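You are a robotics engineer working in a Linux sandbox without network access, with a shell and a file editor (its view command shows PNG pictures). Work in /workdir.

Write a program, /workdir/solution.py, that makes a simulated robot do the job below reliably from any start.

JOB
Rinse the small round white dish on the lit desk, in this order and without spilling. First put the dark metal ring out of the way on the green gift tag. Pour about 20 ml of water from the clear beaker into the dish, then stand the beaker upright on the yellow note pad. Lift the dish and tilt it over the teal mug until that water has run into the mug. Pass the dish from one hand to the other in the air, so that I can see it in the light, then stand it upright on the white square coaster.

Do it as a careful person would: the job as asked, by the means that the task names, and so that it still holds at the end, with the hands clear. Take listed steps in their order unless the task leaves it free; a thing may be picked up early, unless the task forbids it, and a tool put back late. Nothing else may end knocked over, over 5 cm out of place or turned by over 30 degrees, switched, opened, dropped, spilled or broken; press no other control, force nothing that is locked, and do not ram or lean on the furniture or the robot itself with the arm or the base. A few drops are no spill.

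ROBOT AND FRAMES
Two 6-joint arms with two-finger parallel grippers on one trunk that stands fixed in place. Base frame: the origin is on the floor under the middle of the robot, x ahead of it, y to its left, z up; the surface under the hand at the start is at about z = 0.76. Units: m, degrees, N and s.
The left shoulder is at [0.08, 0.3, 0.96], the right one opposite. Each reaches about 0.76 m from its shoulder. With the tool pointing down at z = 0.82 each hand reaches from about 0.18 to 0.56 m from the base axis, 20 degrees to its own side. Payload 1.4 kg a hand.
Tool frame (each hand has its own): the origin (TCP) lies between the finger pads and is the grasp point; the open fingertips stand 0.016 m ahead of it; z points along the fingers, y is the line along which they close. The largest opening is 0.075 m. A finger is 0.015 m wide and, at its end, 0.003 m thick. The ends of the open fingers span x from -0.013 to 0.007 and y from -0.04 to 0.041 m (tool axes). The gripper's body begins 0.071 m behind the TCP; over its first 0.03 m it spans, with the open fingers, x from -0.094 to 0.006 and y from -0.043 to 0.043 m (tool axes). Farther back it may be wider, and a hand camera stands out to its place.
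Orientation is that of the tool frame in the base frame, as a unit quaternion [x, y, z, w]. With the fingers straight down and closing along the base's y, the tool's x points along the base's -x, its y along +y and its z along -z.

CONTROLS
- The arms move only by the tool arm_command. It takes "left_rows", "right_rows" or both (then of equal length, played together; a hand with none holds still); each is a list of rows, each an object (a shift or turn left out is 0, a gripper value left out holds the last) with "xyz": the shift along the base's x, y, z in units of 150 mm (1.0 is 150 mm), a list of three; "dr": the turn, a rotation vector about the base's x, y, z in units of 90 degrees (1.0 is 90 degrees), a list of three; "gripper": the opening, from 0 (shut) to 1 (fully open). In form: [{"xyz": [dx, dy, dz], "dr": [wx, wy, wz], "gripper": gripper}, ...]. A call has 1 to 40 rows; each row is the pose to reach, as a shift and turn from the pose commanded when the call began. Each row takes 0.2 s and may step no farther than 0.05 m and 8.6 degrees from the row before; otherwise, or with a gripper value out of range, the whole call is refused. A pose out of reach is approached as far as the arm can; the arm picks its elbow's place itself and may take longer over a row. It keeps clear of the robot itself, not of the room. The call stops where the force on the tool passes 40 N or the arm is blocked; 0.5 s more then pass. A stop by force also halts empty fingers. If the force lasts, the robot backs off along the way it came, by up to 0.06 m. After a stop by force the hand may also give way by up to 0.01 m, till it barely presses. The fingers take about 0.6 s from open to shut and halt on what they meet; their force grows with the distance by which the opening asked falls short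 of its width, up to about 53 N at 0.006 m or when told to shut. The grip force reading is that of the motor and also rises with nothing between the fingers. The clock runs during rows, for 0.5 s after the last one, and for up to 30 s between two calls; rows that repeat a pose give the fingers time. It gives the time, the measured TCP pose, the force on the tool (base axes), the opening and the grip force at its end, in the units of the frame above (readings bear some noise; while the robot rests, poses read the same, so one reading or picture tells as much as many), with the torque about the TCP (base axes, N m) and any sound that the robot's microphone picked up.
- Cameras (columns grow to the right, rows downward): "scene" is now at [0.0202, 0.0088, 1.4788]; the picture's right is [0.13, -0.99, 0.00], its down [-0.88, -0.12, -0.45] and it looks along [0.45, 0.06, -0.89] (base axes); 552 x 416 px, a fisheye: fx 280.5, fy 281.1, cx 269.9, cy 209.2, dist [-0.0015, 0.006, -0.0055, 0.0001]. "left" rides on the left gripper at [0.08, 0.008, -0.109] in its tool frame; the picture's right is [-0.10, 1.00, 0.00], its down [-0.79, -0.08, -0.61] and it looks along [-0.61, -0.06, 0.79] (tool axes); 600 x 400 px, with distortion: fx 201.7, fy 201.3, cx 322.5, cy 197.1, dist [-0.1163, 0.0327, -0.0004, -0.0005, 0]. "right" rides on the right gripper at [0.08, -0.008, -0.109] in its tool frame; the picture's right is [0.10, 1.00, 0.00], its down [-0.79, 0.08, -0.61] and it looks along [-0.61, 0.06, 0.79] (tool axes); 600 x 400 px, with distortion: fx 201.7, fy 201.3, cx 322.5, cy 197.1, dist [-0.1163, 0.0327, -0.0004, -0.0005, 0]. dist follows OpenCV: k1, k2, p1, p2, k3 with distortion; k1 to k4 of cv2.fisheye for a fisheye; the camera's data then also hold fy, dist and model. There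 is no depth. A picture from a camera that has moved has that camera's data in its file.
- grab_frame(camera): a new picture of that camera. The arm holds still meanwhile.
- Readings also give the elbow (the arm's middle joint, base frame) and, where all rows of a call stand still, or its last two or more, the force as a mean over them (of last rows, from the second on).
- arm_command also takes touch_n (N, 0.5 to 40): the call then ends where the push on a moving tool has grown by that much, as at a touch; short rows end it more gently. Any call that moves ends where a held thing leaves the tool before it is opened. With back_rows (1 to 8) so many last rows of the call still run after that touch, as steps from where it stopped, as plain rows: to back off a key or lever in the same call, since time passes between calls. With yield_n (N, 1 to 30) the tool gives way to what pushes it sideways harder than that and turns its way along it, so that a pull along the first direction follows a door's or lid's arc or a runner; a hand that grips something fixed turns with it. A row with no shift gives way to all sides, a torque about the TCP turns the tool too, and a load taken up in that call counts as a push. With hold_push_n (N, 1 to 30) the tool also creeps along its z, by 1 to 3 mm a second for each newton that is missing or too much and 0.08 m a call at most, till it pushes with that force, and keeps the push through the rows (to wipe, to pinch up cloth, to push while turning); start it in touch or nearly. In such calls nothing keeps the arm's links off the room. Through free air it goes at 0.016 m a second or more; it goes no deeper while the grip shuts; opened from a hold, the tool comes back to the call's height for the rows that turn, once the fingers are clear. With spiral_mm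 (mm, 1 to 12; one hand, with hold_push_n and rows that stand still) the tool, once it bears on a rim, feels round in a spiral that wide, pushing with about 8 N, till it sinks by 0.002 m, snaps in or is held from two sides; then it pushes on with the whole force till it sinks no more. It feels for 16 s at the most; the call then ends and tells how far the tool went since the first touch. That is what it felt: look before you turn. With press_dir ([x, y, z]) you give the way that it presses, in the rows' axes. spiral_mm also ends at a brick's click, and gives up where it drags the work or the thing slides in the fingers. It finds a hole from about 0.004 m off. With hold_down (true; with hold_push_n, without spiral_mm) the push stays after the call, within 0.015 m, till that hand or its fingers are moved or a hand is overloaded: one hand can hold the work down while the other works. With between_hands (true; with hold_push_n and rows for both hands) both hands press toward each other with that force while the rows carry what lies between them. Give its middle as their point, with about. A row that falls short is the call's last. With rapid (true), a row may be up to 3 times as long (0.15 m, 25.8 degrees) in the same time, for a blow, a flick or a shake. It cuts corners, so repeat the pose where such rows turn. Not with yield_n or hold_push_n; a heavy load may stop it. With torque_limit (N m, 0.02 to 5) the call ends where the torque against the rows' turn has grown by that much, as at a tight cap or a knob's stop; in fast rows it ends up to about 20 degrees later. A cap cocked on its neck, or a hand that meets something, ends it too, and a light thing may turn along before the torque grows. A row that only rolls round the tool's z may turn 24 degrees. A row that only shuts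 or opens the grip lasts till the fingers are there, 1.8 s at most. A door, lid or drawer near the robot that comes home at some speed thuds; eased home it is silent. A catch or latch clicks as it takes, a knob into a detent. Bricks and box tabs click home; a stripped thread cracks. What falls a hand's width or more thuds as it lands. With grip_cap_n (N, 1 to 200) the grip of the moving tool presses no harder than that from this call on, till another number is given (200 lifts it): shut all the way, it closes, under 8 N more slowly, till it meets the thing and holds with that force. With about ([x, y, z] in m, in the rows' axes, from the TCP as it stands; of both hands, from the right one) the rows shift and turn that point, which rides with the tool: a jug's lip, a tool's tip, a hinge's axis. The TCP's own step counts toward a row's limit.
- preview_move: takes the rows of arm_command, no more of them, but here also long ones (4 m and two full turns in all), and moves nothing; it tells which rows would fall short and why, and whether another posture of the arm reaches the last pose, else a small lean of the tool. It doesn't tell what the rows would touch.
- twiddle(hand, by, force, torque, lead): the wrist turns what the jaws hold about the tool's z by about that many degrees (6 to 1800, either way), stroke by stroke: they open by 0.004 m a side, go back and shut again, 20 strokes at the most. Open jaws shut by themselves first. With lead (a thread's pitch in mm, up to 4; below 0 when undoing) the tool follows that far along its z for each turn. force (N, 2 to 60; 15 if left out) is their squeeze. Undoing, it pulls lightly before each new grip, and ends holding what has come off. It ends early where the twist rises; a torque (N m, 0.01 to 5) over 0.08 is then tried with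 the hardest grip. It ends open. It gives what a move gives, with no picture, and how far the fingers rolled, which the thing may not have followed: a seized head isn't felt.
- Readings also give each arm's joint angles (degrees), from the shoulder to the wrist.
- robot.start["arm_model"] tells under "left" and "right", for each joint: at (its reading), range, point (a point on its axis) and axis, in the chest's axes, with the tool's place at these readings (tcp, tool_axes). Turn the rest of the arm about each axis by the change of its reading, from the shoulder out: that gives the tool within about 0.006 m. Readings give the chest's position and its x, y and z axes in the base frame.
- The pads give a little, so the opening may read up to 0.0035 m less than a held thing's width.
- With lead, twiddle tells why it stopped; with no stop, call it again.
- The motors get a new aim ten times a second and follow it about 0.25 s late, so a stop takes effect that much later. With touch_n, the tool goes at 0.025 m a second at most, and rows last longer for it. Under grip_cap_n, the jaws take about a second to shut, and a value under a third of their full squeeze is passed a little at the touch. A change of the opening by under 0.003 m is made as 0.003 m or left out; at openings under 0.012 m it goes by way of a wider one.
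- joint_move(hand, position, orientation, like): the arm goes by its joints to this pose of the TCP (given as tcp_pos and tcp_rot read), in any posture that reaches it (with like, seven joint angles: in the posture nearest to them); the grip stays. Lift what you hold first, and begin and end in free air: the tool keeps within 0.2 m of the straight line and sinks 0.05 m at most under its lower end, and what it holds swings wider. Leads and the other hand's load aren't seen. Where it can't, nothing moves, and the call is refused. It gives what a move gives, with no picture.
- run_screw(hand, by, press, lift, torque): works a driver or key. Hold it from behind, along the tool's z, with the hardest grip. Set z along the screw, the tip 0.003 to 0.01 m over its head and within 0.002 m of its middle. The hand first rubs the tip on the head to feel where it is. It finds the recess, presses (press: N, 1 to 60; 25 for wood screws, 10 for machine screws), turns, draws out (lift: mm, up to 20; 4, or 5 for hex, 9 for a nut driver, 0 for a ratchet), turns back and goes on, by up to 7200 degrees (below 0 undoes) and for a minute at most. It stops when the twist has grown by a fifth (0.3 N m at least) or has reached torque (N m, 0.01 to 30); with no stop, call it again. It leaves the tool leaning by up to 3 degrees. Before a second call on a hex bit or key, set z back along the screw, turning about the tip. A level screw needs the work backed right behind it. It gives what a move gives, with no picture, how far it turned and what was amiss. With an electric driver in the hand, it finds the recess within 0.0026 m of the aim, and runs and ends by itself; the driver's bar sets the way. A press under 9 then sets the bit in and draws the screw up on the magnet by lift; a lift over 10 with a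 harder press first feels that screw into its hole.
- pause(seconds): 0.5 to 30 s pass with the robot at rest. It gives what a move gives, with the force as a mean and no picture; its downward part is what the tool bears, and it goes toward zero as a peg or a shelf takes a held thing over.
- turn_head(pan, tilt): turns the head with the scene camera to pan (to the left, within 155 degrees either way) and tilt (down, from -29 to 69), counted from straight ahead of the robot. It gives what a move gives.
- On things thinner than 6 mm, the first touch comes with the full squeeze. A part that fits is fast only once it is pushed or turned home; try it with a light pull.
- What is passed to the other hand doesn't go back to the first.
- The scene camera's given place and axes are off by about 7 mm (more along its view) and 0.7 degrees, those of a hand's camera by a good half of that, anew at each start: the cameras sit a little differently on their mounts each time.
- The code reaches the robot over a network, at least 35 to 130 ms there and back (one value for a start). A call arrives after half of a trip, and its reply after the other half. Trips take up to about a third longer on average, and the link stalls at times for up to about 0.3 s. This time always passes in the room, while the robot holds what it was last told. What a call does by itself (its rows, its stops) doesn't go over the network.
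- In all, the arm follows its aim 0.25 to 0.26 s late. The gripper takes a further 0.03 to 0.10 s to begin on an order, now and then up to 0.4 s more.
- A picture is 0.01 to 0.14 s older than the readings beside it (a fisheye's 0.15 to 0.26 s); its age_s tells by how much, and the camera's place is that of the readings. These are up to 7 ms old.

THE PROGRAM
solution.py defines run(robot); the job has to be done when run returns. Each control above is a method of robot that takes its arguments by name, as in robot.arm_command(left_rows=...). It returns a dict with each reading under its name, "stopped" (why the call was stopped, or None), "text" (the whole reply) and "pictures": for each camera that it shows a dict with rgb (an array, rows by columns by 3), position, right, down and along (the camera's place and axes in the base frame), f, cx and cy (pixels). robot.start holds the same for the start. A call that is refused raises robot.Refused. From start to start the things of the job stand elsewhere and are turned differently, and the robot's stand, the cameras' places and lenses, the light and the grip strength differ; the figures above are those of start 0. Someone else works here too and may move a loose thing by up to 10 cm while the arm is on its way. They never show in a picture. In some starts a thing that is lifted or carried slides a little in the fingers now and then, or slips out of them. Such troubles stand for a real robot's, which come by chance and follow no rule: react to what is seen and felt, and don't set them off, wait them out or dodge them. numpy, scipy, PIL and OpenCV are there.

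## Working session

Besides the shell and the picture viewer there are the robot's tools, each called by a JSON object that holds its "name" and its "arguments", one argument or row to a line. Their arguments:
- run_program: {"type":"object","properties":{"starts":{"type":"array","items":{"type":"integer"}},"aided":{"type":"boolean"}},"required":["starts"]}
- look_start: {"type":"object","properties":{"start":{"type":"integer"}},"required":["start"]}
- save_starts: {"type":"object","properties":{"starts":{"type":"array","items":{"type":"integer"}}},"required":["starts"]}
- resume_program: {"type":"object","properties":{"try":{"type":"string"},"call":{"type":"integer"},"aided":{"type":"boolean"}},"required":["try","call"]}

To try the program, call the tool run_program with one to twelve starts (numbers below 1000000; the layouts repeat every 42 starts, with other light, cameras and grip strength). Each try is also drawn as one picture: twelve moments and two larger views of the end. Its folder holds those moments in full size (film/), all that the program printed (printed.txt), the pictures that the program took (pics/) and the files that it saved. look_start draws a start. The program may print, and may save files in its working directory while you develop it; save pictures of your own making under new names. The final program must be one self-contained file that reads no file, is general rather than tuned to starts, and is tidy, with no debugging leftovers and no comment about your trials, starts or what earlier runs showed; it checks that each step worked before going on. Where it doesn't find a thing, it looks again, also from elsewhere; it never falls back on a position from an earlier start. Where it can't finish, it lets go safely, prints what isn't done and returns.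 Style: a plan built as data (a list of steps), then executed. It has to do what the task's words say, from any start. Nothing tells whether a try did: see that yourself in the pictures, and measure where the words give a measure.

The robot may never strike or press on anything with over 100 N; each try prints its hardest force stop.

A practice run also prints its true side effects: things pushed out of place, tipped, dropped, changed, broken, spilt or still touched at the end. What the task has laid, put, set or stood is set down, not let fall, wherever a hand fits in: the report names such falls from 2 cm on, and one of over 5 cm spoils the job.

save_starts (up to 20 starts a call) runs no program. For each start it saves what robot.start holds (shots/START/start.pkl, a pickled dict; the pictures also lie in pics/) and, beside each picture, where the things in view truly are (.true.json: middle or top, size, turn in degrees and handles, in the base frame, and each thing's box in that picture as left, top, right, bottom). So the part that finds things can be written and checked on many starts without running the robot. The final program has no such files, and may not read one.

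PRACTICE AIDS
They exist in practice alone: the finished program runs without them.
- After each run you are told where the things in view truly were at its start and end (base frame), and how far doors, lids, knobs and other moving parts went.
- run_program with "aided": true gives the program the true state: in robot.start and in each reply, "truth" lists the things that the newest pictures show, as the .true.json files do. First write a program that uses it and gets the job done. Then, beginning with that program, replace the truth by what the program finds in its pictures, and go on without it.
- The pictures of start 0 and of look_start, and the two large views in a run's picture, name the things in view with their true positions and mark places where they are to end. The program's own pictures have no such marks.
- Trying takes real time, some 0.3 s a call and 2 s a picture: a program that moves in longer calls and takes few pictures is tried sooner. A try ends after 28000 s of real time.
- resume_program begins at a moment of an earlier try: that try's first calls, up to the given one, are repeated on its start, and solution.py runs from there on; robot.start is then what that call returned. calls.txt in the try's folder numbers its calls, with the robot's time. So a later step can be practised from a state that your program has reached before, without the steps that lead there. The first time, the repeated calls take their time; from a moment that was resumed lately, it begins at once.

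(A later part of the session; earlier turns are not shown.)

{"name": "run_program", "arguments": {
  "starts": [42,45,50,55,60,65]
}}

```text
start 42: the program ran to its end; ended at 125 s after 71 calls; force stops 11, the hardest at 40 N; side effects: ring tipped; ring is still touched; picture: runs/029_start42/film.png
truly, at the start (base frame, m): napkin ring middle [0.47, 0.03, 0.773], turned -90.0 degrees; gift tag middle [0.699, 0.128, 0.761], turned -168.0 degrees; water beaker middle [0.47, 0.17, 0.815], turned -90.0 degrees; pin dish middle [0.47, 0.03, 0.773], turned -90.0 degrees; note pad middle [0.565, 0.165, 0.766], turned -90.0 degrees; mug middle [0.477, -0.115, 0.807], turned 60.0 degrees; blank coaster middle [0.679, -0.014, 0.762], turned 77.0 degrees; bookplate middle [0.55, -0.4, 0.761], turned -94.0 degrees; copy paper stack middle [0.587, 0.36, 0.776], turned -90.0 degrees; desk light switch middle [0.638, -0.158, 0.866], slid to 0.012 (shut 0.0, open 0.012); stapler head middle [0.518, -0.54, 0.808], turned to -0.0 degrees (shut 0.0, open 12.0); stapler middle [0.52, -0.54, 0.78], turned -90.0 degrees; desk top drawer middle [0.597, 0.223, 0.663], slid to 0.0 (shut 0.0, open 0.368); printer test page button middle [0.68, 0.465, 0.912], slid to -0.0 (shut 0.0, open 0.002); printer power button middle [0.68, 0.495, 0.912], slid to -0.0 (shut 0.0, open 0.002); printer middle [0.661, 0.36, 0.834], turned -90.0 degrees
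truly, at the end (base frame, m): napkin ring middle [0.534, 0.173, 0.796], turned 30.0 degrees; gift tag middle [0.701, 0.128, 0.761], turned -168.0 degrees; water beaker middle [0.45, 0.175, 0.815], turned -91.0 degrees; pin dish middle [0.47, 0.03, 0.773], turned -90.0 degrees; note pad middle [0.562, 0.166, 0.766], turned -92.0 degrees; mug middle [0.477, -0.115, 0.807], turned 60.0 degrees; blank coaster middle [0.679, -0.014, 0.762], turned 77.0 degrees; desk top drawer middle [0.597, 0.223, 0.663], slid to 0.0 (shut 0.0, open 0.368); copy paper stack middle [0.587, 0.36, 0.776], turned -90.0 degrees; printer middle [0.661, 0.36, 0.834], turned -90.0 degrees; desk middle drawer middle [0.593, 0.223, 0.502], slid to 0.0 (shut 0.0, open 0.368); stapler head middle [0.518, -0.54, 0.808], turned to -0.0 degrees (shut 0.0, open 12.0); bookplate middle [0.55, -0.4, 0.761], turned -94.0 degrees; printer test page button middle [0.68, 0.465, 0.912], slid to -0.0 (shut 0.0, open 0.002); printer toner lid middle [0.808, 0.36, 0.914], turned to -0.0 degrees (shut 0.0, open 80.0); desk light switch middle [0.638, -0.158, 0.866], slid to 0.012 (shut 0.0, open 0.012)
truly, parts that move: desk light switch slides from 0 (shut) to 12 (open) mm: 12 at the start, 12 to 12 on the way, 12 at the end; stapler head turns from 0 (shut) to 12 (open) degrees: -0 at the start, -0 to -0 on the way, -0 at the end; desk top drawer slides from 0 (shut) to 368 (open) mm: 0 at the start, 0 to 0 on the way, 0 at the end; printer test page button slides from 0 (shut) to 2 (open) mm: -0 at the start, -0 to -0 on the way, -0 at the end; printer power button slides from 0 (shut) to 2 (open) mm: -0 at the start, -0 to -0 on the way, -0 at the end; hole punch lever turns from 0 (shut) to 32 (open) degrees: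 -0 at the start, -0 to -0 on the way, -0 at the end; desk middle drawer slides from 0 (shut) to 368 (open) mm: 0 at the start, 0 to 0 on the way, 0 at the end; hole punch ram slides from 0 (shut) to 16 (open) mm: -0 at the start, -0 to -0 on the way, -0 at the end
ft tag': the left arm was stopped: the held thing left the tool.
Setback in 'put the ring on the gift tag': the left arm was stopped: stopped in row 6 (left hand): the force on the tool passed its limit at 40 N (the readings are from after the stop); the commanded pose is now the measured one.
Setback in 'put the ring on the gift tag': the left arm was stopped: stopped in row 5 (left hand): the force on the tool passed its limit at 40 N (the readings are from after the stop); the commanded pose is now the measured one.
Setback in 'put the ring on the gift tag': the left arm was stopped: stopped in row 6 (left hand): the force on the tool passed its limit at 40 N (the readings are from after the stop); the commanded pose is now the measured one.
Setback in 'put the ring on the gift tag': the left arm was stopped: stopped in row 6 (left hand): the force on the tool passed its limit at 40 N (the readings are from after the stop); the commanded pose is now the measured one.
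Setback in 'put the ring on the gift tag': the left arm was stopped: stopped in row 6 (left hand): the force on the tool passed its limit at 40 N (the readings are from after the stop); the commanded pose is now the measured one.
gave up put the ring on the gift tag
Setback in 'let go': the left arm was stopped: stopped in row 6 (left hand): the force on the tool passed its limit at 40 N (the readings are from after the stop); the commanded pose is now the measured one.
Setback in 'let go': the left arm was stopped: stopped in row 5 (left hand): the force on the tool passed its limit at 40 N (the readings are from after the stop); the commanded pose is now the measured one.
Setback in 'let go': the left arm was stopped: stopped in row 5 (left hand): the force on the tool passed its limit at 40 N (the readings are from after the stop); the commanded pose is now the measured one.
Setback in 'let go': the left arm was stopped: stopped in row 3 (left hand): the force on the tool passed its limit at 40 N (the readings are from after the stop); the commanded pose is now the measured one.
Setback in 'let go': the left arm was stopped: stopped in row 5 (left hand): the force on the tool passed its limit at 40 N (the readings are from after the stop); the commanded pose is now the measured one.
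Setback in 'let go': the left arm was stopped: stopped in row 5 (left hand): the force on the tool passed its limit at 40 N (the readings are from after the stop); the commanded pose is now the measured one.

start 45: the program ran to its end; ended at 437 s after 276 calls; force stops 0; side effects: beaker is still touched; picture: runs/029_start45/film.png
truly, at the start (base frame, m): napkin ring middle [0.42, -0.02, 0.773], turned -90.0 degrees; gift tag middle [0.548, -0.009, 0.761], turned -70.0 degrees; water beaker middle [0.42, 0.12, 0.815], turned -90.0 degrees; pin dish middle [0.42, -0.02, 0.773], turned -90.0 degrees; note pad middle [0.515, 0.085, 0.766], turned 83.0 degrees; mug middle [0.401, -0.215, 0.807], turned -176.0 degrees; blank coaster middle [0.655, -0.022, 0.762], turned -179.0 degrees; copy paper stack middle [0.537, 0.31, 0.776], turned -90.0 degrees; desk light switch middle [0.588, -0.208, 0.866], slid to 0.012 (shut 0.0, open 0.012); bookplate middle [0.5, -0.45, 0.761], turned -94.0 degrees; printer test page button middle [0.63, 0.415, 0.912], slid to -0.0 (shut 0.0, open 0.002); printer power button middle [0.63, 0.445, 0.912], slid to -0.0 (shut 0.0, open 0.002); desk top drawer middle [0.547, 0.173, 0.663], slid to 0.0 (shut 0.0, open 0.368); printer middle [0.611, 0.31, 0.834], turned -90.0 degrees; stapler head middle [0.468, -0.59, 0.808], turned to -0.0 degrees (shut 0.0, open 12.0); stapler middle [0.47, -0.59, 0.78], turned -90.0 degrees
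truly, at the end (base frame, m): napkin ring middle [0.552, -0.006, 0.77], turned -94.0 degrees; gift tag middle [0.548, -0.009, 0.761], turned -70.0 degrees; water beaker middle [0.407, 0.133, 0.817], turned -81.0 degrees; pin dish middle [0.416, -0.024, 0.773], turned -99.0 degrees; note pad middle [0.515, 0.085, 0.766], turned 83.0 degrees; mug middle [0.401, -0.215, 0.807], turned -176.0 degrees; blank coaster middle [0.655, -0.022, 0.762], turned -179.0 degrees; copy paper stack middle [0.537, 0.31, 0.776], turned -90.0 degrees; desk top drawer middle [0.547, 0.173, 0.663], slid to 0.0 (shut 0.0, open 0.368); bookplate middle [0.5, -0.45, 0.761], turned -94.0 degrees; stapler head middle [0.468, -0.59, 0.808], turned to -0.0 degrees (shut 0.0, open 12.0); printer middle [0.611, 0.31, 0.834], turned -90.0 degrees; stapler middle [0.47, -0.59, 0.78], turned -90.0 degrees; printer test page button middle [0.63, 0.415, 0.912], slid to -0.0 (shut 0.0, open 0.002); desk middle drawer middle [0.543, 0.173, 0.502], slid to 0.0 (shut 0.0, open 0.368); printer power button middle [0.63, 0.445, 0.912], slid to -0.0 (shut 0.0, open 0.002)
truly, parts that move: desk light switch slides from 0 (shut) to 12 (open) mm: 12 at the start, 12 to 12 on the way, 12 at the end; printer test page button slides from 0 (shut) to 2 (open) mm: -0 at the start, -0 to -0 on the way, -0 at the end; printer power button slides from 0 (shut) to 2 (open) mm: -0 at the start, -0 to -0 on the way, -0 at the end; desk top drawer slides from 0 (shut) to 368 (open) mm: 0 at the start, 0 to 0 on the way, 0 at the end; stapler head turns from 0 (shut) to 12 (open) degrees: -0 at the start, -0 to -0 on the way, -0 at the end; desk middle drawer slides from 0 (shut) to 368 (open) mm: 0 at the start, 0 to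 0 on the way, 0 at the end; hole punch ram slides from 0 (shut) to 16 (open) mm: -0 at the start, -0 to -0 on the way, -0 at the end; hole punch lever turns from 0 (shut) to 32 (open) degrees: -0 at the start, -0 to -0 on the way, -0 at the end
Setback in 'put the ring on the gift tag': the right arm was stopped: the held thing left the tool.
Setback in 'pour 20 ml into the dish': the water's level doesn't show.
Setback in 'pour 20 ml into the dish': the water's level doesn't show.
Setback in 'pour 20 ml into the dish': the water's level doesn't show.
Setback in 'pour 20 ml into the dish': the water's level doesn't show.
Setback in 'stand the beaker on the note pad': the pad is not where it was.
Setback in 'stand the beaker on the note pad': the pad is not where it was.
Setback in 'stand the beaker on the note pad': the pad is not where it was.
Setback in 'stand the beaker on the note pad': the pad is not where it was.
Setback in 'stand the beaker on the note pad': the pad is not where it was.
Setback in 'stand the beaker on the note pad': the pad is not where it was.
gave up stand the beaker on the note pad
Setback in 'let go': the left arm was stopped: it fell short.
Setback in 'let go': the left arm was stopped: it fell short.
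Setback in 'let go': the left arm was stopped: it fell short.
Setback in 'let go': the left arm was stopped: it fell short.
Setback in 'let go': the left arm was stopped: it fell short.
Setback in 'let go': the left arm was stopped: it fell short.

start 50: the program ran to its end; ended at 565 s after 381 calls; force stops 0; side effects: spilled 84 ml or g; dish was dragged, not carried; something was spilt; picture: runs/029_start50/film.png
truly, at the start (base frame, m): napkin ring middle [0.42, -0.02, 0.773], turned -90.0 degrees; gift tag middle [0.624, 0.044, 0.761], turned 66.0 degrees; water beaker middle [0.42, 0.12, 0.815], turned -90.0 degrees; pin dish middle [0.42, -0.02, 0.773], turned -90.0 degrees; note pad middle [0.515, 0.115, 0.766], turned -90.0 degrees; mug middle [0.427, -0.179, 0.807], turned -130.0 degrees; blank coaster middle [0.614, -0.087, 0.762], turned -101.0 degrees; copy paper stack middle [0.537, 0.31, 0.776], turned -90.0 degrees; desk light switch middle [0.588, -0.208, 0.866], slid to 0.012 (shut 0.0, open 0.012); bookplate middle [0.5, -0.45, 0.761], turned -94.0 degrees; printer test page button middle [0.63, 0.415, 0.912], slid to -0.0 (shut 0.0, open 0.002); printer power button middle [0.63, 0.445, 0.912], slid to -0.0 (shut 0.0, open 0.002); desk top drawer middle [0.547, 0.173, 0.663], slid to 0.0 (shut 0.0, open 0.368); printer middle [0.611, 0.31, 0.834], turned -90.0 degrees; stapler head middle [0.468, -0.59, 0.808], turned to -0.0 degrees (shut 0.0, open 12.0); stapler middle [0.47, -0.59, 0.78], turned -90.0 degrees
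truly, at the end (base frame, m): napkin ring middle [0.624, 0.042, 0.77], turned -90.0 degrees; gift tag middle [0.624, 0.044, 0.761], turned 66.0 degrees; water beaker middle [0.405, 0.132, 0.815], turned -19.0 degrees; pin dish middle [0.395, -0.087, 0.773], turned -75.0 degrees; note pad middle [0.515, 0.115, 0.766], turned -90.0 degrees; mug middle [0.466, -0.126, 0.807], turned -130.0 degrees; blank coaster middle [0.614, -0.087, 0.762], turned -101.0 degrees; bookplate middle [0.5, -0.45, 0.761], turned -94.0 degrees; copy paper stack middle [0.537, 0.31, 0.776], turned -90.0 degrees; stapler head middle [0.468, -0.59, 0.808], turned to -0.0 degrees (shut 0.0, open 12.0); folded glasses middle [0.43, 0.61, 0.781], turned -140.0 degrees; printer test page button middle [0.63, 0.415, 0.912], slid to -0.0 (shut 0.0, open 0.002); printer power button middle [0.63, 0.445, 0.912], slid to -0.0 (shut 0.0, open 0.002); stapler middle [0.47, -0.59, 0.78], turned -90.0 degrees; computer power button middle [0.488, 0.65, 0.874], slid to -0.0 (shut 0.0, open 0.002); hole punch lever middle [0.487, -0.72, 0.883], turned to -0.0 degrees (shut 0.0, open 32.0)
truly, parts that move: desk light switch slides from 0 (shut) to 12 (open) mm: 12 at the start, 12 to 12 on the way, 12 at the end; printer test page button slides from 0 (shut) to 2 (open) mm: -0 at the start, -0 to -0 on the way, -0 at the end; printer power button slides from 0 (shut) to 2 (open) mm: -0 at the start, -0 to -0 on the way, -0 at the end; desk top drawer slides from 0 (shut) to 368 (open) mm: 0 at the start, 0 to 0 on the way, 0 at the end; stapler head turns from 0 (shut) to 12 (open) degrees: -0 at the start, -0 to -0 on the way, -0 at the end; desk middle drawer slides from 0 (shut) to 368 (open) mm: 0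 at the start, 0 to 0 on the way, 0 at the end; hole punch ram slides from 0 (shut) to 16 (open) mm: -0 at the start, -0 to -0 on the way, -0 at the end; hole punch lever turns from 0 (shut) to 32 (open) degrees: -0 at the start, -0 to -0 on the way, -0 at the end
Setback in 'put the ring on the gift tag': the left arm was stopped: the held thing left the tool.
Setback in 'pour 20 ml into the dish': the water's level doesn't show.
Setback in 'pour 20 ml into the dish': the dish is not where it was.
Setback in 'pour 20 ml into the dish': the water's level doesn't show.
Setback in 'pour 20 ml into the dish': the water's level doesn't show.
Setback in 'pour 20 ml into the dish': too little water came out.
Setback in 'pour 20 ml into the dish': too little water came out.
gave up pour 20 ml into the dish
Setback in 'let go': the left arm was stopped: it fell short.
Setback in 'let go': the left arm was stopped: it fell short.
Setback in 'let go': the left arm was stopped: it fell short.
Setback in 'let go': the left arm was stopped: it fell short.

start 55: the program ran to its end; ended at 434 s after 282 calls; force stops 0; side effects: none; picture: runs/029_start55/film.png
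truly, at the start (base frame, m): napkin ring middle [0.42, 0.03, 0.773], turned -90.0 degrees; gift tag middle [0.673, 0.07, 0.761], turned -71.0 degrees; water beaker middle [0.42, 0.17, 0.815], turned -90.0 degrees; pin dish middle [0.42, 0.03, 0.773], turned -90.0 degrees; note pad middle [0.515, 0.165, 0.766], turned -90.0 degrees; mug middle [0.473, -0.153, 0.807], turned 177.0 degrees; blank coaster middle [0.624, -0.059, 0.762], turned 179.0 degrees; copy paper stack middle [0.537, 0.36, 0.776], turned -90.0 degrees; bookplate middle [0.5, -0.4, 0.761], turned -94.0 degrees; desk light switch middle [0.588, -0.158, 0.866], slid to 0.012 (shut 0.0, open 0.012); stapler head middle [0.468, -0.54, 0.808], turned to -0.0 degrees (shut 0.0, open 12.0); stapler middle [0.47, -0.54, 0.78], turned -90.0 degrees; desk top drawer middle [0.547, 0.223, 0.663], slid to 0.0 (shut 0.0, open 0.368); printer test page button middle [0.63, 0.465, 0.912], slid to -0.0 (shut 0.0, open 0.002); printer power button middle [0.63, 0.495, 0.912], slid to -0.0 (shut 0.0, open 0.002); printer middle [0.611, 0.36, 0.834], turned -90.0 degrees
truly, at the end (base frame, m): napkin ring middle [0.681, 0.07, 0.77], turned -75.0 degrees; gift tag middle [0.673, 0.07, 0.761], turned -71.0 degrees; water beaker middle [0.449, 0.161, 0.821], turned -35.0 degrees; pin dish middle [0.415, -0.022, 0.773], turned -138.0 degrees; note pad middle [0.517, 0.168, 0.766], turned -92.0 degrees; mug middle [0.473, -0.153, 0.807], turned 177.0 degrees; blank coaster middle [0.624, -0.059, 0.762], turned 179.0 degrees; stapler head middle [0.468, -0.54, 0.808], turned to -0.0 degrees (shut 0.0, open 12.0); bookplate middle [0.5, -0.4, 0.761], turned -94.0 degrees; copy paper stack middle [0.537, 0.36,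 0.776], turned -90.0 degrees; stapler middle [0.47, -0.54, 0.78], turned -90.0 degrees; printer test page button middle [0.63, 0.465, 0.912], slid to -0.0 (shut 0.0, open 0.002); printer power button middle [0.63, 0.495, 0.912], slid to -0.0 (shut 0.0, open 0.002); hole punch lever middle [0.487, -0.67, 0.883], turned to -0.0 degrees (shut 0.0, open 32.0); hole punch ram middle [0.51, -0.67, 0.797], slid to -0.0 (shut 0.0, open 0.016); desk top drawer middle [0.547, 0.223, 0.663], slid to 0.0 (shut 0.0, open 0.368)
truly, parts that move: desk light switch slides from 0 (shut) to 12 (open) mm: 12 at the start, 12 to 12 on the way, 12 at the end; stapler head turns from 0 (shut) to 12 (open) degrees: -0 at the start, -0 to -0 on the way, -0 at the end; desk top drawer slides from 0 (shut) to 368 (open) mm: 0 at the start, 0 to 0 on the way, 0 at the end; printer test page button slides from 0 (shut) to 2 (open) mm: -0 at the start, -0 to -0 on the way, -0 at the end; printer power button slides from 0 (shut) to 2 (open) mm: -0 at the start, -0 to -0 on the way, -0 at the end; hole punch lever turns from 0 (shut) to 32 (open) degrees: -0 at the start, -0 to -0 on the way, -0 at the end; hole punch ram slides from 0 (shut) to 16 (open) mm: -0 at the start, -0 to -0 on the way, -0 at the end; desk middle drawer slides from 0 (shut) to 368 (open) mm: 0 at the start, 0 to 0 on the way, 0 at the end
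Setback in 'put the ring on the gift tag': the left arm was stopped: the held thing left the tool.
Setback in 'pour 20 ml into the dish': the dish is not where it was.
Setback in 'pour 20 ml into the dish': the water's level doesn't show.
Setback in 'pour 20 ml into the dish': the water's level doesn't show.
Setback in 'pour 20 ml into the dish': the water's level doesn't show.
Setback in 'stand the beaker on the note pad': the pad is not where it was.
Setback in 'stand the beaker on the note pad': the left arm was stopped: stopped in row 5 (left hand): the held thing left the tool; the commanded pose is now the measured one.
Setback in 'stand the beaker on the note pad': the beaker is not where it was.
Setback in 'stand the beaker on the note pad': the beaker is not where it was.
Setback in 'stand the beaker on the note pad': the beaker is not where it was.
Setback in 'stand the beaker on the note pad': the beaker is not where it was.
gave up stand the beaker on the note pad

start 60: the program ran to its end; ended at 341 s after 196 calls; force stops 0; side effects: spilled 28 ml or g; ring was dropped, not set down; something was spilt; picture: runs/029_start60/film.png
truly, at the start (base frame, m): napkin ring middle [0.47, -0.02, 0.773], turned -90.0 degrees; gift tag middle [0.699, -0.029, 0.761], turned -20.0 degrees; water beaker middle [0.427, 0.083, 0.815], turned -7.0 degrees; pin dish middle [0.47, -0.02, 0.773], turned -90.0 degrees; note pad middle [0.565, 0.115, 0.766], turned -90.0 degrees; mug middle [0.496, -0.204, 0.807], turned 88.0 degrees; blank coaster middle [0.623, -0.142, 0.762], turned -177.0 degrees; copy paper stack middle [0.587, 0.31, 0.776], turned -90.0 degrees; bookplate middle [0.55, -0.45, 0.761], turned -94.0 degrees; desk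 light switch middle [0.638, -0.208, 0.866], slid to 0.012 (shut 0.0, open 0.012); printer power button middle [0.68, 0.445, 0.912], slid to -0.0 (shut 0.0, open 0.002); stapler head middle [0.518, -0.59, 0.808], turned to -0.0 degrees (shut 0.0, open 12.0); desk top drawer middle [0.597, 0.173, 0.663], slid to 0.0 (shut 0.0, open 0.368); stapler middle [0.52, -0.59, 0.78], turned -90.0 degrees; folded glasses middle [0.48, 0.61, 0.781], turned -140.0 degrees; printer middle [0.661, 0.31, 0.834], turned -90.0 degrees
truly, at the end (base frame, m): napkin ring middle [0.689, -0.029, 0.77], turned -106.0 degrees; gift tag middle [0.699, -0.029, 0.761], turned -21.0 degrees; water beaker middle [0.455, 0.128, 0.815], turned -21.0 degrees; pin dish middle [0.471, -0.027, 0.773], turned -93.0 degrees; note pad middle [0.567, 0.114, 0.766], turned -89.0 degrees; mug middle [0.496, -0.204, 0.807], turned 88.0 degrees; blank coaster middle [0.623, -0.142, 0.762], turned -177.0 degrees; bookplate middle [0.55, -0.45, 0.761], turned -94.0 degrees; stapler head middle [0.518, -0.59, 0.808], turned to -0.0 degrees (shut 0.0, open 12.0); copy paper stack middle [0.587, 0.31, 0.776], turned -90.0 degrees; stapler middle [0.52, -0.59, 0.78], turned -90.0 degrees; computer power button middle [0.538, 0.65, 0.874], slid to -0.0 (shut 0.0, open 0.002); desk light switch middle [0.638, -0.208, 0.866], slid to 0.012 (shut 0.0, open 0.012); printer test page button middle [0.68, 0.415, 0.912], slid to -0.0 (shut 0.0, open 0.002); printer power button middle [0.68, 0.445, 0.912], slid to -0.0 (shut 0.0, open 0.002); hole punch lever middle [0.537, -0.72, 0.883], turned to -0.0 degrees (shut 0.0, open 32.0)
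truly, parts that move: desk light switch slides from 0 (shut) to 12 (open) mm: 12 at the start, 12 to 12 on the way, 12 at the end; printer power button slides from 0 (shut) to 2 (open) mm: -0 at the start, -0 to -0 on the way, -0 at the end; stapler head turns from 0 (shut) to 12 (open) degrees: -0 at the start, -0 to -0 on the way, -0 at the end; desk top drawer slides from 0 (shut) to 368 (open) mm: 0 at the start, 0 to 0 on the way, 0 at the end; computer power button slides from 0 (shut) to 2 (open) mm: -0 at the start, -0 to -0 on the way, -0 at the end; hole punch lever turns from 0 (shut) to 32 (open) degrees: -0 at the start, -0 to -0 on the way, -0 at the end; desk middle drawer slides from 0 (shut) to 368 (open) mm: 0 at the start, 0 to 0 on the way, 0 at the end; printer test page button slides from 0 (shut) to 2 (open) mm: -0 at the start, -0 to -0 on the way, -0 at the end
Setback in 'put the ring on the gift tag': the right arm was stopped: the held thing left the tool.
Setback in 'pour 20 ml into the dish': the water's level doesn't show.
Setback in 'pour 20 ml into the dish': the water's level doesn't show.
Setback in 'stand the beaker on the note pad': the pad is not where it was.
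Setback in 'stand the beaker on the note pad': the pad is not where it was.
Setback in 'stand the beaker on the note pad': the pad is not where it was.
Setback in 'stand the beaker on the note pad': the left arm was stopped: it fell short.
Setback in 'stand the beaker on the note pad': the left arm was stopped: it fell short.
Setback in 'stand the beaker on the note pad': the pad is not where it was.
gave up stand the beaker on the note pad
Setback in 'let go': the left arm was stopped: it fell short.
Setback in 'let go': the left arm was stopped: it fell short.
Setback in 'let go': the left arm was stopped: it fell short.
Setback in 'let go': the left arm was stopped: it fell short.

start 65: the program ran to its end; ended at 391 s after 215 calls; force stops 0; side effects: spilled 32 ml or g; something was spilt; picture: runs/029_start65/film.png
truly, at the start (base frame, m): napkin ring middle [0.42, 0.03, 0.773], turned -90.0 degrees; gift tag middle [0.644, 0.113, 0.761], turned 42.0 degrees; water beaker middle [0.369, 0.132, 0.815], turned -89.0 degrees; pin dish middle [0.42, 0.03, 0.773], turned -90.0 degrees; note pad middle [0.533, 0.121, 0.766], turned -123.0 degrees; mug middle [0.402, -0.151, 0.807], turned 140.0 degrees; blank coaster middle [0.667, -0.041, 0.762], turned 126.0 degrees; bookplate middle [0.5, -0.4, 0.761], turned -94.0 degrees; copy paper stack middle [0.537, 0.36, 0.776], turned -90.0 degrees; desk light switch middle [0.588, -0.158, 0.866], slid to 0.012 (shut 0.0, open 0.012); stapler head middle [0.468, -0.54, 0.808], turned to -0.0 degrees (shut 0.0, open 12.0); stapler middle [0.47, -0.54, 0.78], turned -90.0 degrees; printer test page button middle [0.63, 0.465, 0.912], slid to -0.0 (shut 0.0, open 0.002); desk top drawer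 middle [0.547, 0.223, 0.663], slid to 0.0 (shut 0.0, open 0.368); printer power button middle [0.63, 0.495, 0.912], slid to -0.0 (shut 0.0, open 0.002); printer middle [0.611, 0.36, 0.834], turned -90.0 degrees
truly, at the end (base frame, m): napkin ring middle [0.638, 0.109, 0.77], turned -117.0 degrees; gift tag middle [0.644, 0.113, 0.761], turned 42.0 degrees; water beaker middle [0.401, 0.182, 0.815], turned -64.0 degrees; pin dish middle [0.414, 0.019, 0.773], turned -97.0 degrees; note pad middle [0.534, 0.121, 0.766], turned -123.0 degrees; mug middle [0.402, -0.151, 0.807], turned 140.0 degrees; blank coaster middle [0.667, -0.041, 0.762], turned 126.0 degrees; stapler head middle [0.468, -0.54, 0.808], turned to -0.0 degrees (shut 0.0, open 12.0); bookplate middle [0.5, -0.4, 0.761], turned -94.0 degrees; copy paper stack middle [0.537, 0.361, 0.776], turned -90.0 degrees; stapler middle [0.47, -0.54, 0.78], turned -90.0 degrees; printer test page button middle [0.63, 0.465, 0.912], slid to -0.0 (shut 0.0, open 0.002); printer power button middle [0.63, 0.495, 0.912], slid to -0.0 (shut 0.0, open 0.002); hole punch lever middle [0.487, -0.67, 0.883], turned to -0.0 degrees (shut 0.0, open 32.0); hole punch ram middle [0.51, -0.67, 0.797], slid to -0.0 (shut 0.0, open 0.016); printer middle [0.611, 0.36, 0.834], turned -90.0 degrees
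truly, parts that move: desk light switch slides from 0 (shut) to 12 (open) mm: 12 at the start, 12 to 12 on the way, 12 at the end; stapler head turns from 0 (shut) to 12 (open) degrees: -0 at the start, -0 to -0 on the way, -0 at the end; printer test page button slides from 0 (shut) to 2 (open) mm: -0 at the start, -0 to -0 on the way, -0 at the end; desk top drawer slides from 0 (shut) to 368 (open) mm: 0 at the start, 0 to 0 on the way, 0 at the end; printer power button slides from 0 (shut) to 2 (open) mm: -0 at the start, -0 to -0 on the way, -0 at the end; hole punch lever turns from 0 (shut) to 32 (open) degrees: -0 at the start, -0 to -0 on the way, -0 at the end; hole punch ram slides from 0 (shut) to 16 (open) mm: -0 at the start, -0 to -0 on the way, -0 at the end; desk middle drawer slides from 0 (shut) to 368 (open) mm: 0 at the start, 0 to 0 on the way, 0 at the end
Setback in 'put the ring on the gift tag': the left arm was stopped: the held thing left the tool.
Setback in 'pour 20 ml into the dish': the water's level doesn't show.
Setback in 'pour 20 ml into the dish': the water's level doesn't show.
Setback in 'stand the beaker on the note pad': the pad is not where it was.
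Setback in 'stand the beaker on the note pad': the pad is not where it was.
Setback in 'stand the beaker on the note pad': the left arm was stopped: it fell short.
Setback in 'stand the beaker on the note pad': the left arm was stopped: it fell short.
Setback in 'stand the beaker on the note pad': the pad is not where it was.
Setback in 'stand the beaker on the note pad': the pad is not where it was.
gave up stand the beaker on the note pad
Setback in 'let go': the left arm was stopped: it fell short.
Setback in 'let go': the left arm was stopped: it fell short.
Setback in 'let go': the left arm was stopped: it fell short.
```

```bash
cd /workdir && for s in 42 45 50 55 60 65; do echo "--- $s"; grep -E "FAULTS|INJECTED|SETBACK|MOVED" runs/029_start$s/log.txt | cut -c1-230 | head -9; done; grep -A14 "INJECTED beaker" runs/029_start45/log.txt | cut -c1-200
```

```text
--- 42
FAULTS [{'name': 'ring', 'when': 2, 'frac': 0.6210549893595289}, {'name': 'beaker', 'when': 1, 'frac': 0.45624726428661855}, {'name': 'dish', 'when': 1, 'frac': 0.40444892198745186, 'open': 0.02}]
INJECTED ring gap 0.0 [0.5966, 0.0665, 0.9301]
SETBACK put the ring on the gift tag the left arm was stopped: the held thing left the tool
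SETBACK put the ring on the gift tag the left arm was stopped: stopped in row 6 (left hand): the force on the tool passed its limit at 40 N (the readings are from after the stop); the commanded pose is now the measured one
SETBACK put the ring on the gift tag the left arm was stopped: stopped in row 5 (left hand): the force on the tool passed its limit at 40 N (the readings are from after the stop); the commanded pose is now the measured one
SETBACK put the ring on the gift tag the left arm was stopped: stopped in row 6 (left hand): the force on the tool passed its limit at 40 N (the readings are from after the stop); the commanded pose is now the measured one
SETBACK put the ring on the gift tag the left arm was stopped: stopped in row 6 (left hand): the force on the tool passed its limit at 40 N (the readings are from after the stop); the commanded pose is now the measured one
SETBACK put the ring on the gift tag the left arm was stopped: stopped in row 6 (left hand): the force on the tool passed its limit at 40 N (the readings are from after the stop); the commanded pose is now the measured one
SETBACK let go the left arm was stopped: stopped in row 6 (left hand): the force on the tool passed its limit at 40 N (the readings are from after the stop); the commanded pose is now the measured one
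--- 45
FAULTS [{'name': 'ring', 'when': 1, 'frac': 0.5007833624426811}, {'name': 'beaker', 'when': 1, 'frac': 0.5708282077257015}, {'name': 'dish', 'when': 1, 'frac': 0.5731448752637763, 'open': 0.02}]
INJECTED ring gap 0.0 [0.4133, -0.0262, 0.808]
SETBACK put the ring on the gift tag the right arm was stopped: the held thing left the tool
INJECTED beaker gap 0.0677 [0.4248, 0.115, 0.8732]
SETBACK pour 20 ml into the dish the water's level doesn't show
SETBACK pour 20 ml into the dish the water's level doesn't show
SETBACK pour 20 ml into the dish the water's level doesn't show
SETBACK pour 20 ml into the dish the water's level doesn't show
SETBACK stand the beaker on the note pad the pad is not where it was
--- 50
FAULTS [{'name': 'ring', 'when': 2, 'frac': 0.9152420833553949}, {'name': 'beaker', 'when': 1, 'frac': 0.5001283768566587}, {'name': 'dish', 'when': 1, 'frac': 0.4579689644988425, 'open': 0.02}]
MOVED mug
INJECTED ring gap 0.0 [0.6156, 0.0475, 0.845]
SETBACK put the ring on the gift tag the left arm was stopped: the held thing left the tool
INJECTED beaker gap 0.0676 [0.4167, 0.116, 0.8594]
SETBACK pour 20 ml into the dish the water's level doesn't show
MOVED dish
SETBACK pour 20 ml into the dish the dish is not where it was
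SETBACK pour 20 ml into the dish the water's level doesn't show
--- 55
FAULTS [{'name': 'ring', 'when': 1, 'frac': 0.7110669246952949}, {'name': 'beaker', 'when': 1, 'frac': 0.40227068782627784}, {'name': 'dish', 'when': 1, 'frac': 0.5078021237329788, 'open': 0.02}]
INJECTED ring gap 0.0 [0.415, 0.0287, 0.8273]
SETBACK put the ring on the gift tag the left arm was stopped: the held thing left the tool
INJECTED beaker gap 0.0671 [0.4233, 0.1647, 0.8477]
SETBACK pour 20 ml into the dish the dish is not where it was
SETBACK pour 20 ml into the dish the water's level doesn't show
SETBACK pour 20 ml into the dish the water's level doesn't show
SETBACK pour 20 ml into the dish the water's level doesn't show
SETBACK stand the beaker on the note pad the pad is not where it was
--- 60
FAULTS [{'name': 'ring', 'when': 2, 'frac': 0.9162584275140875}, {'name': 'beaker', 'when': 1, 'frac': 0.3707857588779837}, {'name': 'dish', 'when': 1, 'frac': 0.5511102390667664, 'open': 0.02}]
INJECTED ring gap 0.0 [0.6787, -0.0316, 0.8397]
SETBACK put the ring on the gift tag the right arm was stopped: the held thing left the tool
INJECTED beaker gap 0.0678 [0.4395, 0.078, 0.842]
SETBACK pour 20 ml into the dish the water's level doesn't show
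SETBACK pour 20 ml into the dish the water's level doesn't show
SETBACK stand the beaker on the note pad the pad is not where it was
SETBACK stand the beaker on the note pad the pad is not where it was
SETBACK stand the beaker on the note pad the pad is not where it was
--- 65
FAULTS [{'name': 'ring', 'when': 1, 'frac': 0.6344429563681443}, {'name': 'beaker', 'when': 1, 'frac': 0.44955228854963547}, {'name': 'dish', 'when': 1, 'frac': 0.5756847217574245, 'open': 0.02}]
INJECTED ring gap 0.0 [0.4231, 0.0444, 0.8105]
SETBACK put the ring on the gift tag the left arm was stopped: the held thing left the tool
INJECTED beaker gap 0.0687 [0.3799, 0.131, 0.83]
SETBACK pour 20 ml into the dish the water's level doesn't show
SETBACK pour 20 ml into the dish the water's level doesn't show
MOVED dish
SETBACK stand the beaker on the note pad the pad is not where it was
SETBACK stand the beaker on the note pad the pad is not where it was
INJECTED beaker gap 0.0677 [0.4248, 0.115, 0.8732]
drive left 124.3 to [0.4314 0.1149 0.8674] off [0.3 0.4 1.4] [-0.1 -0.1  0. ] bias [-0.2   0.05 -0.   -0.35 -0.35 -0.22] gap 0.0677
  > k032_left_held
held left beaker score 0.06 moved [0. 0. 0.] [0. 0. 0.] gap 0.0677
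look left turn [-0.03  0.05 -0.31] sd [0.14 0.17 0.2 ] doubt 0.6 True
  > k033_left_held
held left beaker score 0.13 moved [0. 0. 0.] [0. 0. 0.] gap 0.0677
look left turn [-0.05  0.14 -0.14] sd [0.15 0.17 0.21] doubt 0.6 True
survey mug score 0.64  [ 0.4267 -0.2213  0.76  ] [ 0. -0.]
survey dish score 1.00  [ 0.4236 -0.0233  0.76  ] [-1.  0.]
survey ring score 1.00  [ 0.5574 -0.0097  0.761 ] [-1.  1.]
survey tag score 1.00  [ 0.5545 -0.0124  0.76  ] [-0.  1.]
survey coaster score 1.00  [ 0.66   -0.0249  0.76  ] [0. 0.]
  > k034_scene
pour plan left -50.00000000000001 50.00000000000001
```

View /workdir/runs/029_start42/film.png

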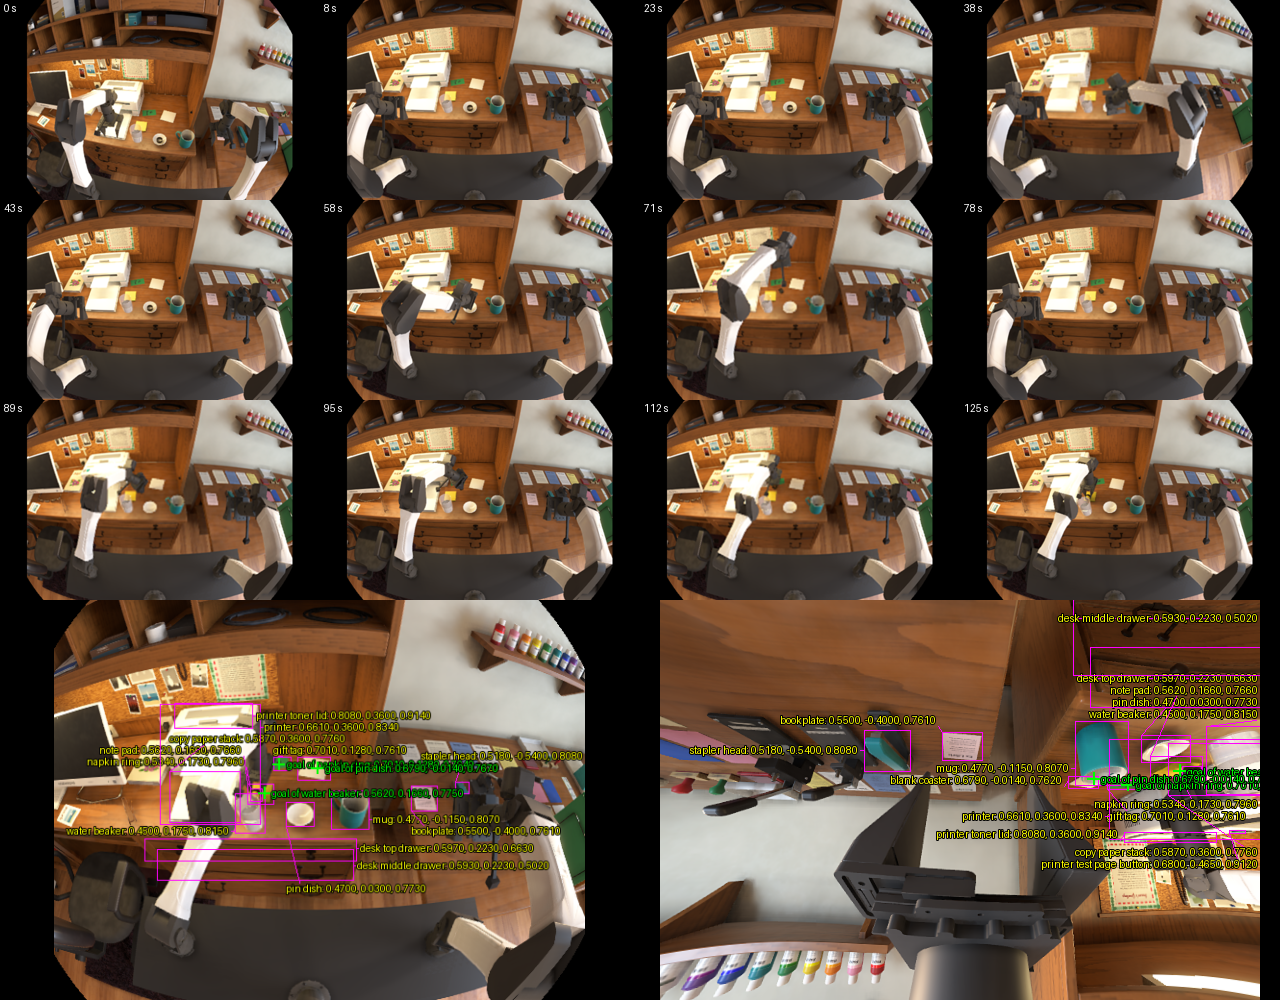

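```bash
cd /workdir && grep -n "INJECTED" runs/029_start42/log.txt; awk '/INJECTED/{f=1} f' runs/029_start42/log.txt | grep -v "^plan\|^survey .*score [01]\.[5-9]" | cut -c1-330 | head -60
```

```text
119:INJECTED ring gap 0.0 [0.5966, 0.0665, 0.9301]
INJECTED ring gap 0.0 [0.5966, 0.0665, 0.9301]
SHORT [-87.2 -51.4  87.6] [-0.3  0.6 -2.6] q [[ 21.  66.  46.  23. 114.  25.]
 [ 29.  44.  65.  28. 118.  30.]] clock: 66.5
left_tcp_pos: [0.5966, 0.0665, 0.9301]
left_tcp_rot: [-0.093, 0.904, 0.021, 0.417]
left_force: [-5.0, 3.2, -1.7]
left_mean force: [-3.38, 2.09, -0.39]
left_ft_torque: [-0.01, 0.0, -0.03]
left_finger_gap: 0.0
left_finger_force: 40.3
left_joint angles: [29.2, 43.9, 0.0, 65.2, 28.4, 117.9, 
SETBACK put the ring on the gift tag the left arm was stopped: the held thing left the tool
grip left 0.045 -> 0.0446 0.1 [0.5987 0.0784 0.914 ] [-0.4, 1.4, 1.6]
RESYNC [ 0.0015  0.0015 -0.0002 -0.1048 -0.1223  0.4237]
drive left 70.5 to [0.5847 0.0753 1.0029] off [ 1.6  1.5 -0.2] [-0.1 -0.1  0.4] bias [ 0.02 -0.12 -0.2   0.1  -0.05 -0.08] gap 0.0446
path left free 0.012
RESYNC [-0.0002  0.0002  0.0002  0.4038 -0.2157  0.1815]
drive left 75.1 to [0.29 0.37 0.97] off [-0.2  0.3  0. ] [ 0.4 -0.2  0.2] bias [ 0.02 -0.12 -0.2   0.1  -0.05 -0.08] gap 0.0446
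desk [ 0.3978 -0.1947  0.0066] fit 0.73 [-0.6994  0.1367 -0.3022]
survey dish score 1.00  [0.4671 0.0331 0.76  ] [ 1. -0.]
 ring
survey pad score 1.00  [0.5644 0.1672 0.76  ] [-0. -0.]
survey tag score 1.00  [0.6971 0.1317 0.76  ] [-0. -0.]
survey coaster score 1.00  [ 0.6762 -0.0102  0.76  ] [-0. -0.]
  > k017_scene
survey dish score 1.00  [0.4671 0.0331 0.76  ] [ 1. -0.]
survey pad score 1.00  [0.5644 0.1671 0.76  ] [-0. -0.]
survey tag score 1.00  [0.6971 0.1316 0.76  ] [-0. -0.]
survey coaster score 1.00  [ 0.6762 -0.0102  0.76  ] [-0. -0.]
  > k018_scene
path left free 0.037
drive left 82.8 to [0.5978 0.1128 0.8751] off [2.2 0.6 0.9] [ 0.2 -0.6  0.1] bias [ 0.03 -0.13 -0.11  0.29 -0.23 -0.  ] gap 0.0446
look left turn [ 0.12 -0.15  0.4 ] sd [0.15 0.2  0.36] doubt 0.6 True
  > k019_left_ring
spot left ring score 0.63 off [-6.4 -2.3  7.6] sd [0.6 1.2 1.3]
drive left 85.3 to [0.6017 0.1003 0.8093] off [-2.3  0.1 -2. ] [ 0.2  0.8 -0.1] bias [ 0.01 -0.36  0.2  -0.33 -0.16  0.04] gap 0.0446
look left turn [-0.09 -0.13  0.13] sd [0.17 0.18 0.48] doubt 0.6 True
  > k020_left_ring
spot left ring score 0.49 off [-3.   4.4  1.8] sd [0.5 1.1 0.8]
drive left 87.1 to [0.6013 0.1007 0.8093] off [ 0.1  1.1 -3.4] [0.  0.3 0. ] bias [ 0.09 -0.65  0.34 -0.36 -0.16  0.04] gap 0.0446
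drive left 89.3 to [0.6013 0.1007 0.7843] off [ 1.3 -1.5  5.2] [-0.2 -0.6 -0.2] bias [ 0.09 -0.65  0.34 -0.36 -0.16  0.04] gap 0.0446
drive left 90.9 to [0.6013 0.1007 0.7843] off [ 0.2 -1.2  3.2] [-0.2 -0.2 -0.1] bias [ 0.09 -0.65  0.34 -0.36 -0.16  0.04] gap 0.0446
grip left 0 -> 0.035 52.5 [0.6019 0.0992 0.788 ] [1.8, 0.0, 2.2]
drive left 94.6 to [0.6019 0.0992 0.828 ] off [-0.1 -0.5 -2.5] [ 0.   0.2 -0.1] bias [ 0.09 -0.89  0.46 -0.38 -0.16  0.04] gap 0.034
  > k021_left_held
held left ring score 0.32 moved [0. 0. 0.] [0. 0. 0.] gap 0.034
look left turn [-0.17 -0.99  0.22] sd [0.17 0.24 0.57] doubt 0.6 True
survey dish score 1.00  [0.4671 0.0332 0.76  ] [-0. -1.]
survey beaker score 1.00  [0.47   0.1736 0.76  ] [-1. -0.]
survey coaster score 1.00  [ 0.6761 -0.0104  0.76  ] [-0. -0.]
  > k022_scene
set down ring [ 0.0016 -0.0073  0.0031] 6.9999999999999725 (array([[ 19.1962,  68.7773,  46.2408,  18.0076, 100.3294,   1.918 ]]), array([18.387]))
path left free 0.017
drive left 99.9 to [0.691  0.1231 0.8305] off [ 2.3 -2.7  8.9] [-0.9 -1.  -0.5] bias [ 0.12 -0.31  0.24  0.    0.33  0.05] gap 0.034
  > k023_left_held
held left ring score 0.92 moved [-1.7  0.2 -4.9] [  0. -21.  -0.] gap 0.034
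look left turn [-0.25 -0.12  0.15] sd [0.19 0.31 0.33] doubt 0.6 True
  > k024_left_tag
spot left tag score 1.00 off [ 6.8 -0.5 -5.3] sd [0.4 0.2 0.4]
set down ring [-0.0083 -0.0014  0.0072] 21.0 (array([[16.9894, 72.9022, 36.4325, 27.8722, 94.3491,  3.2834]]), array([7.8655]))
```

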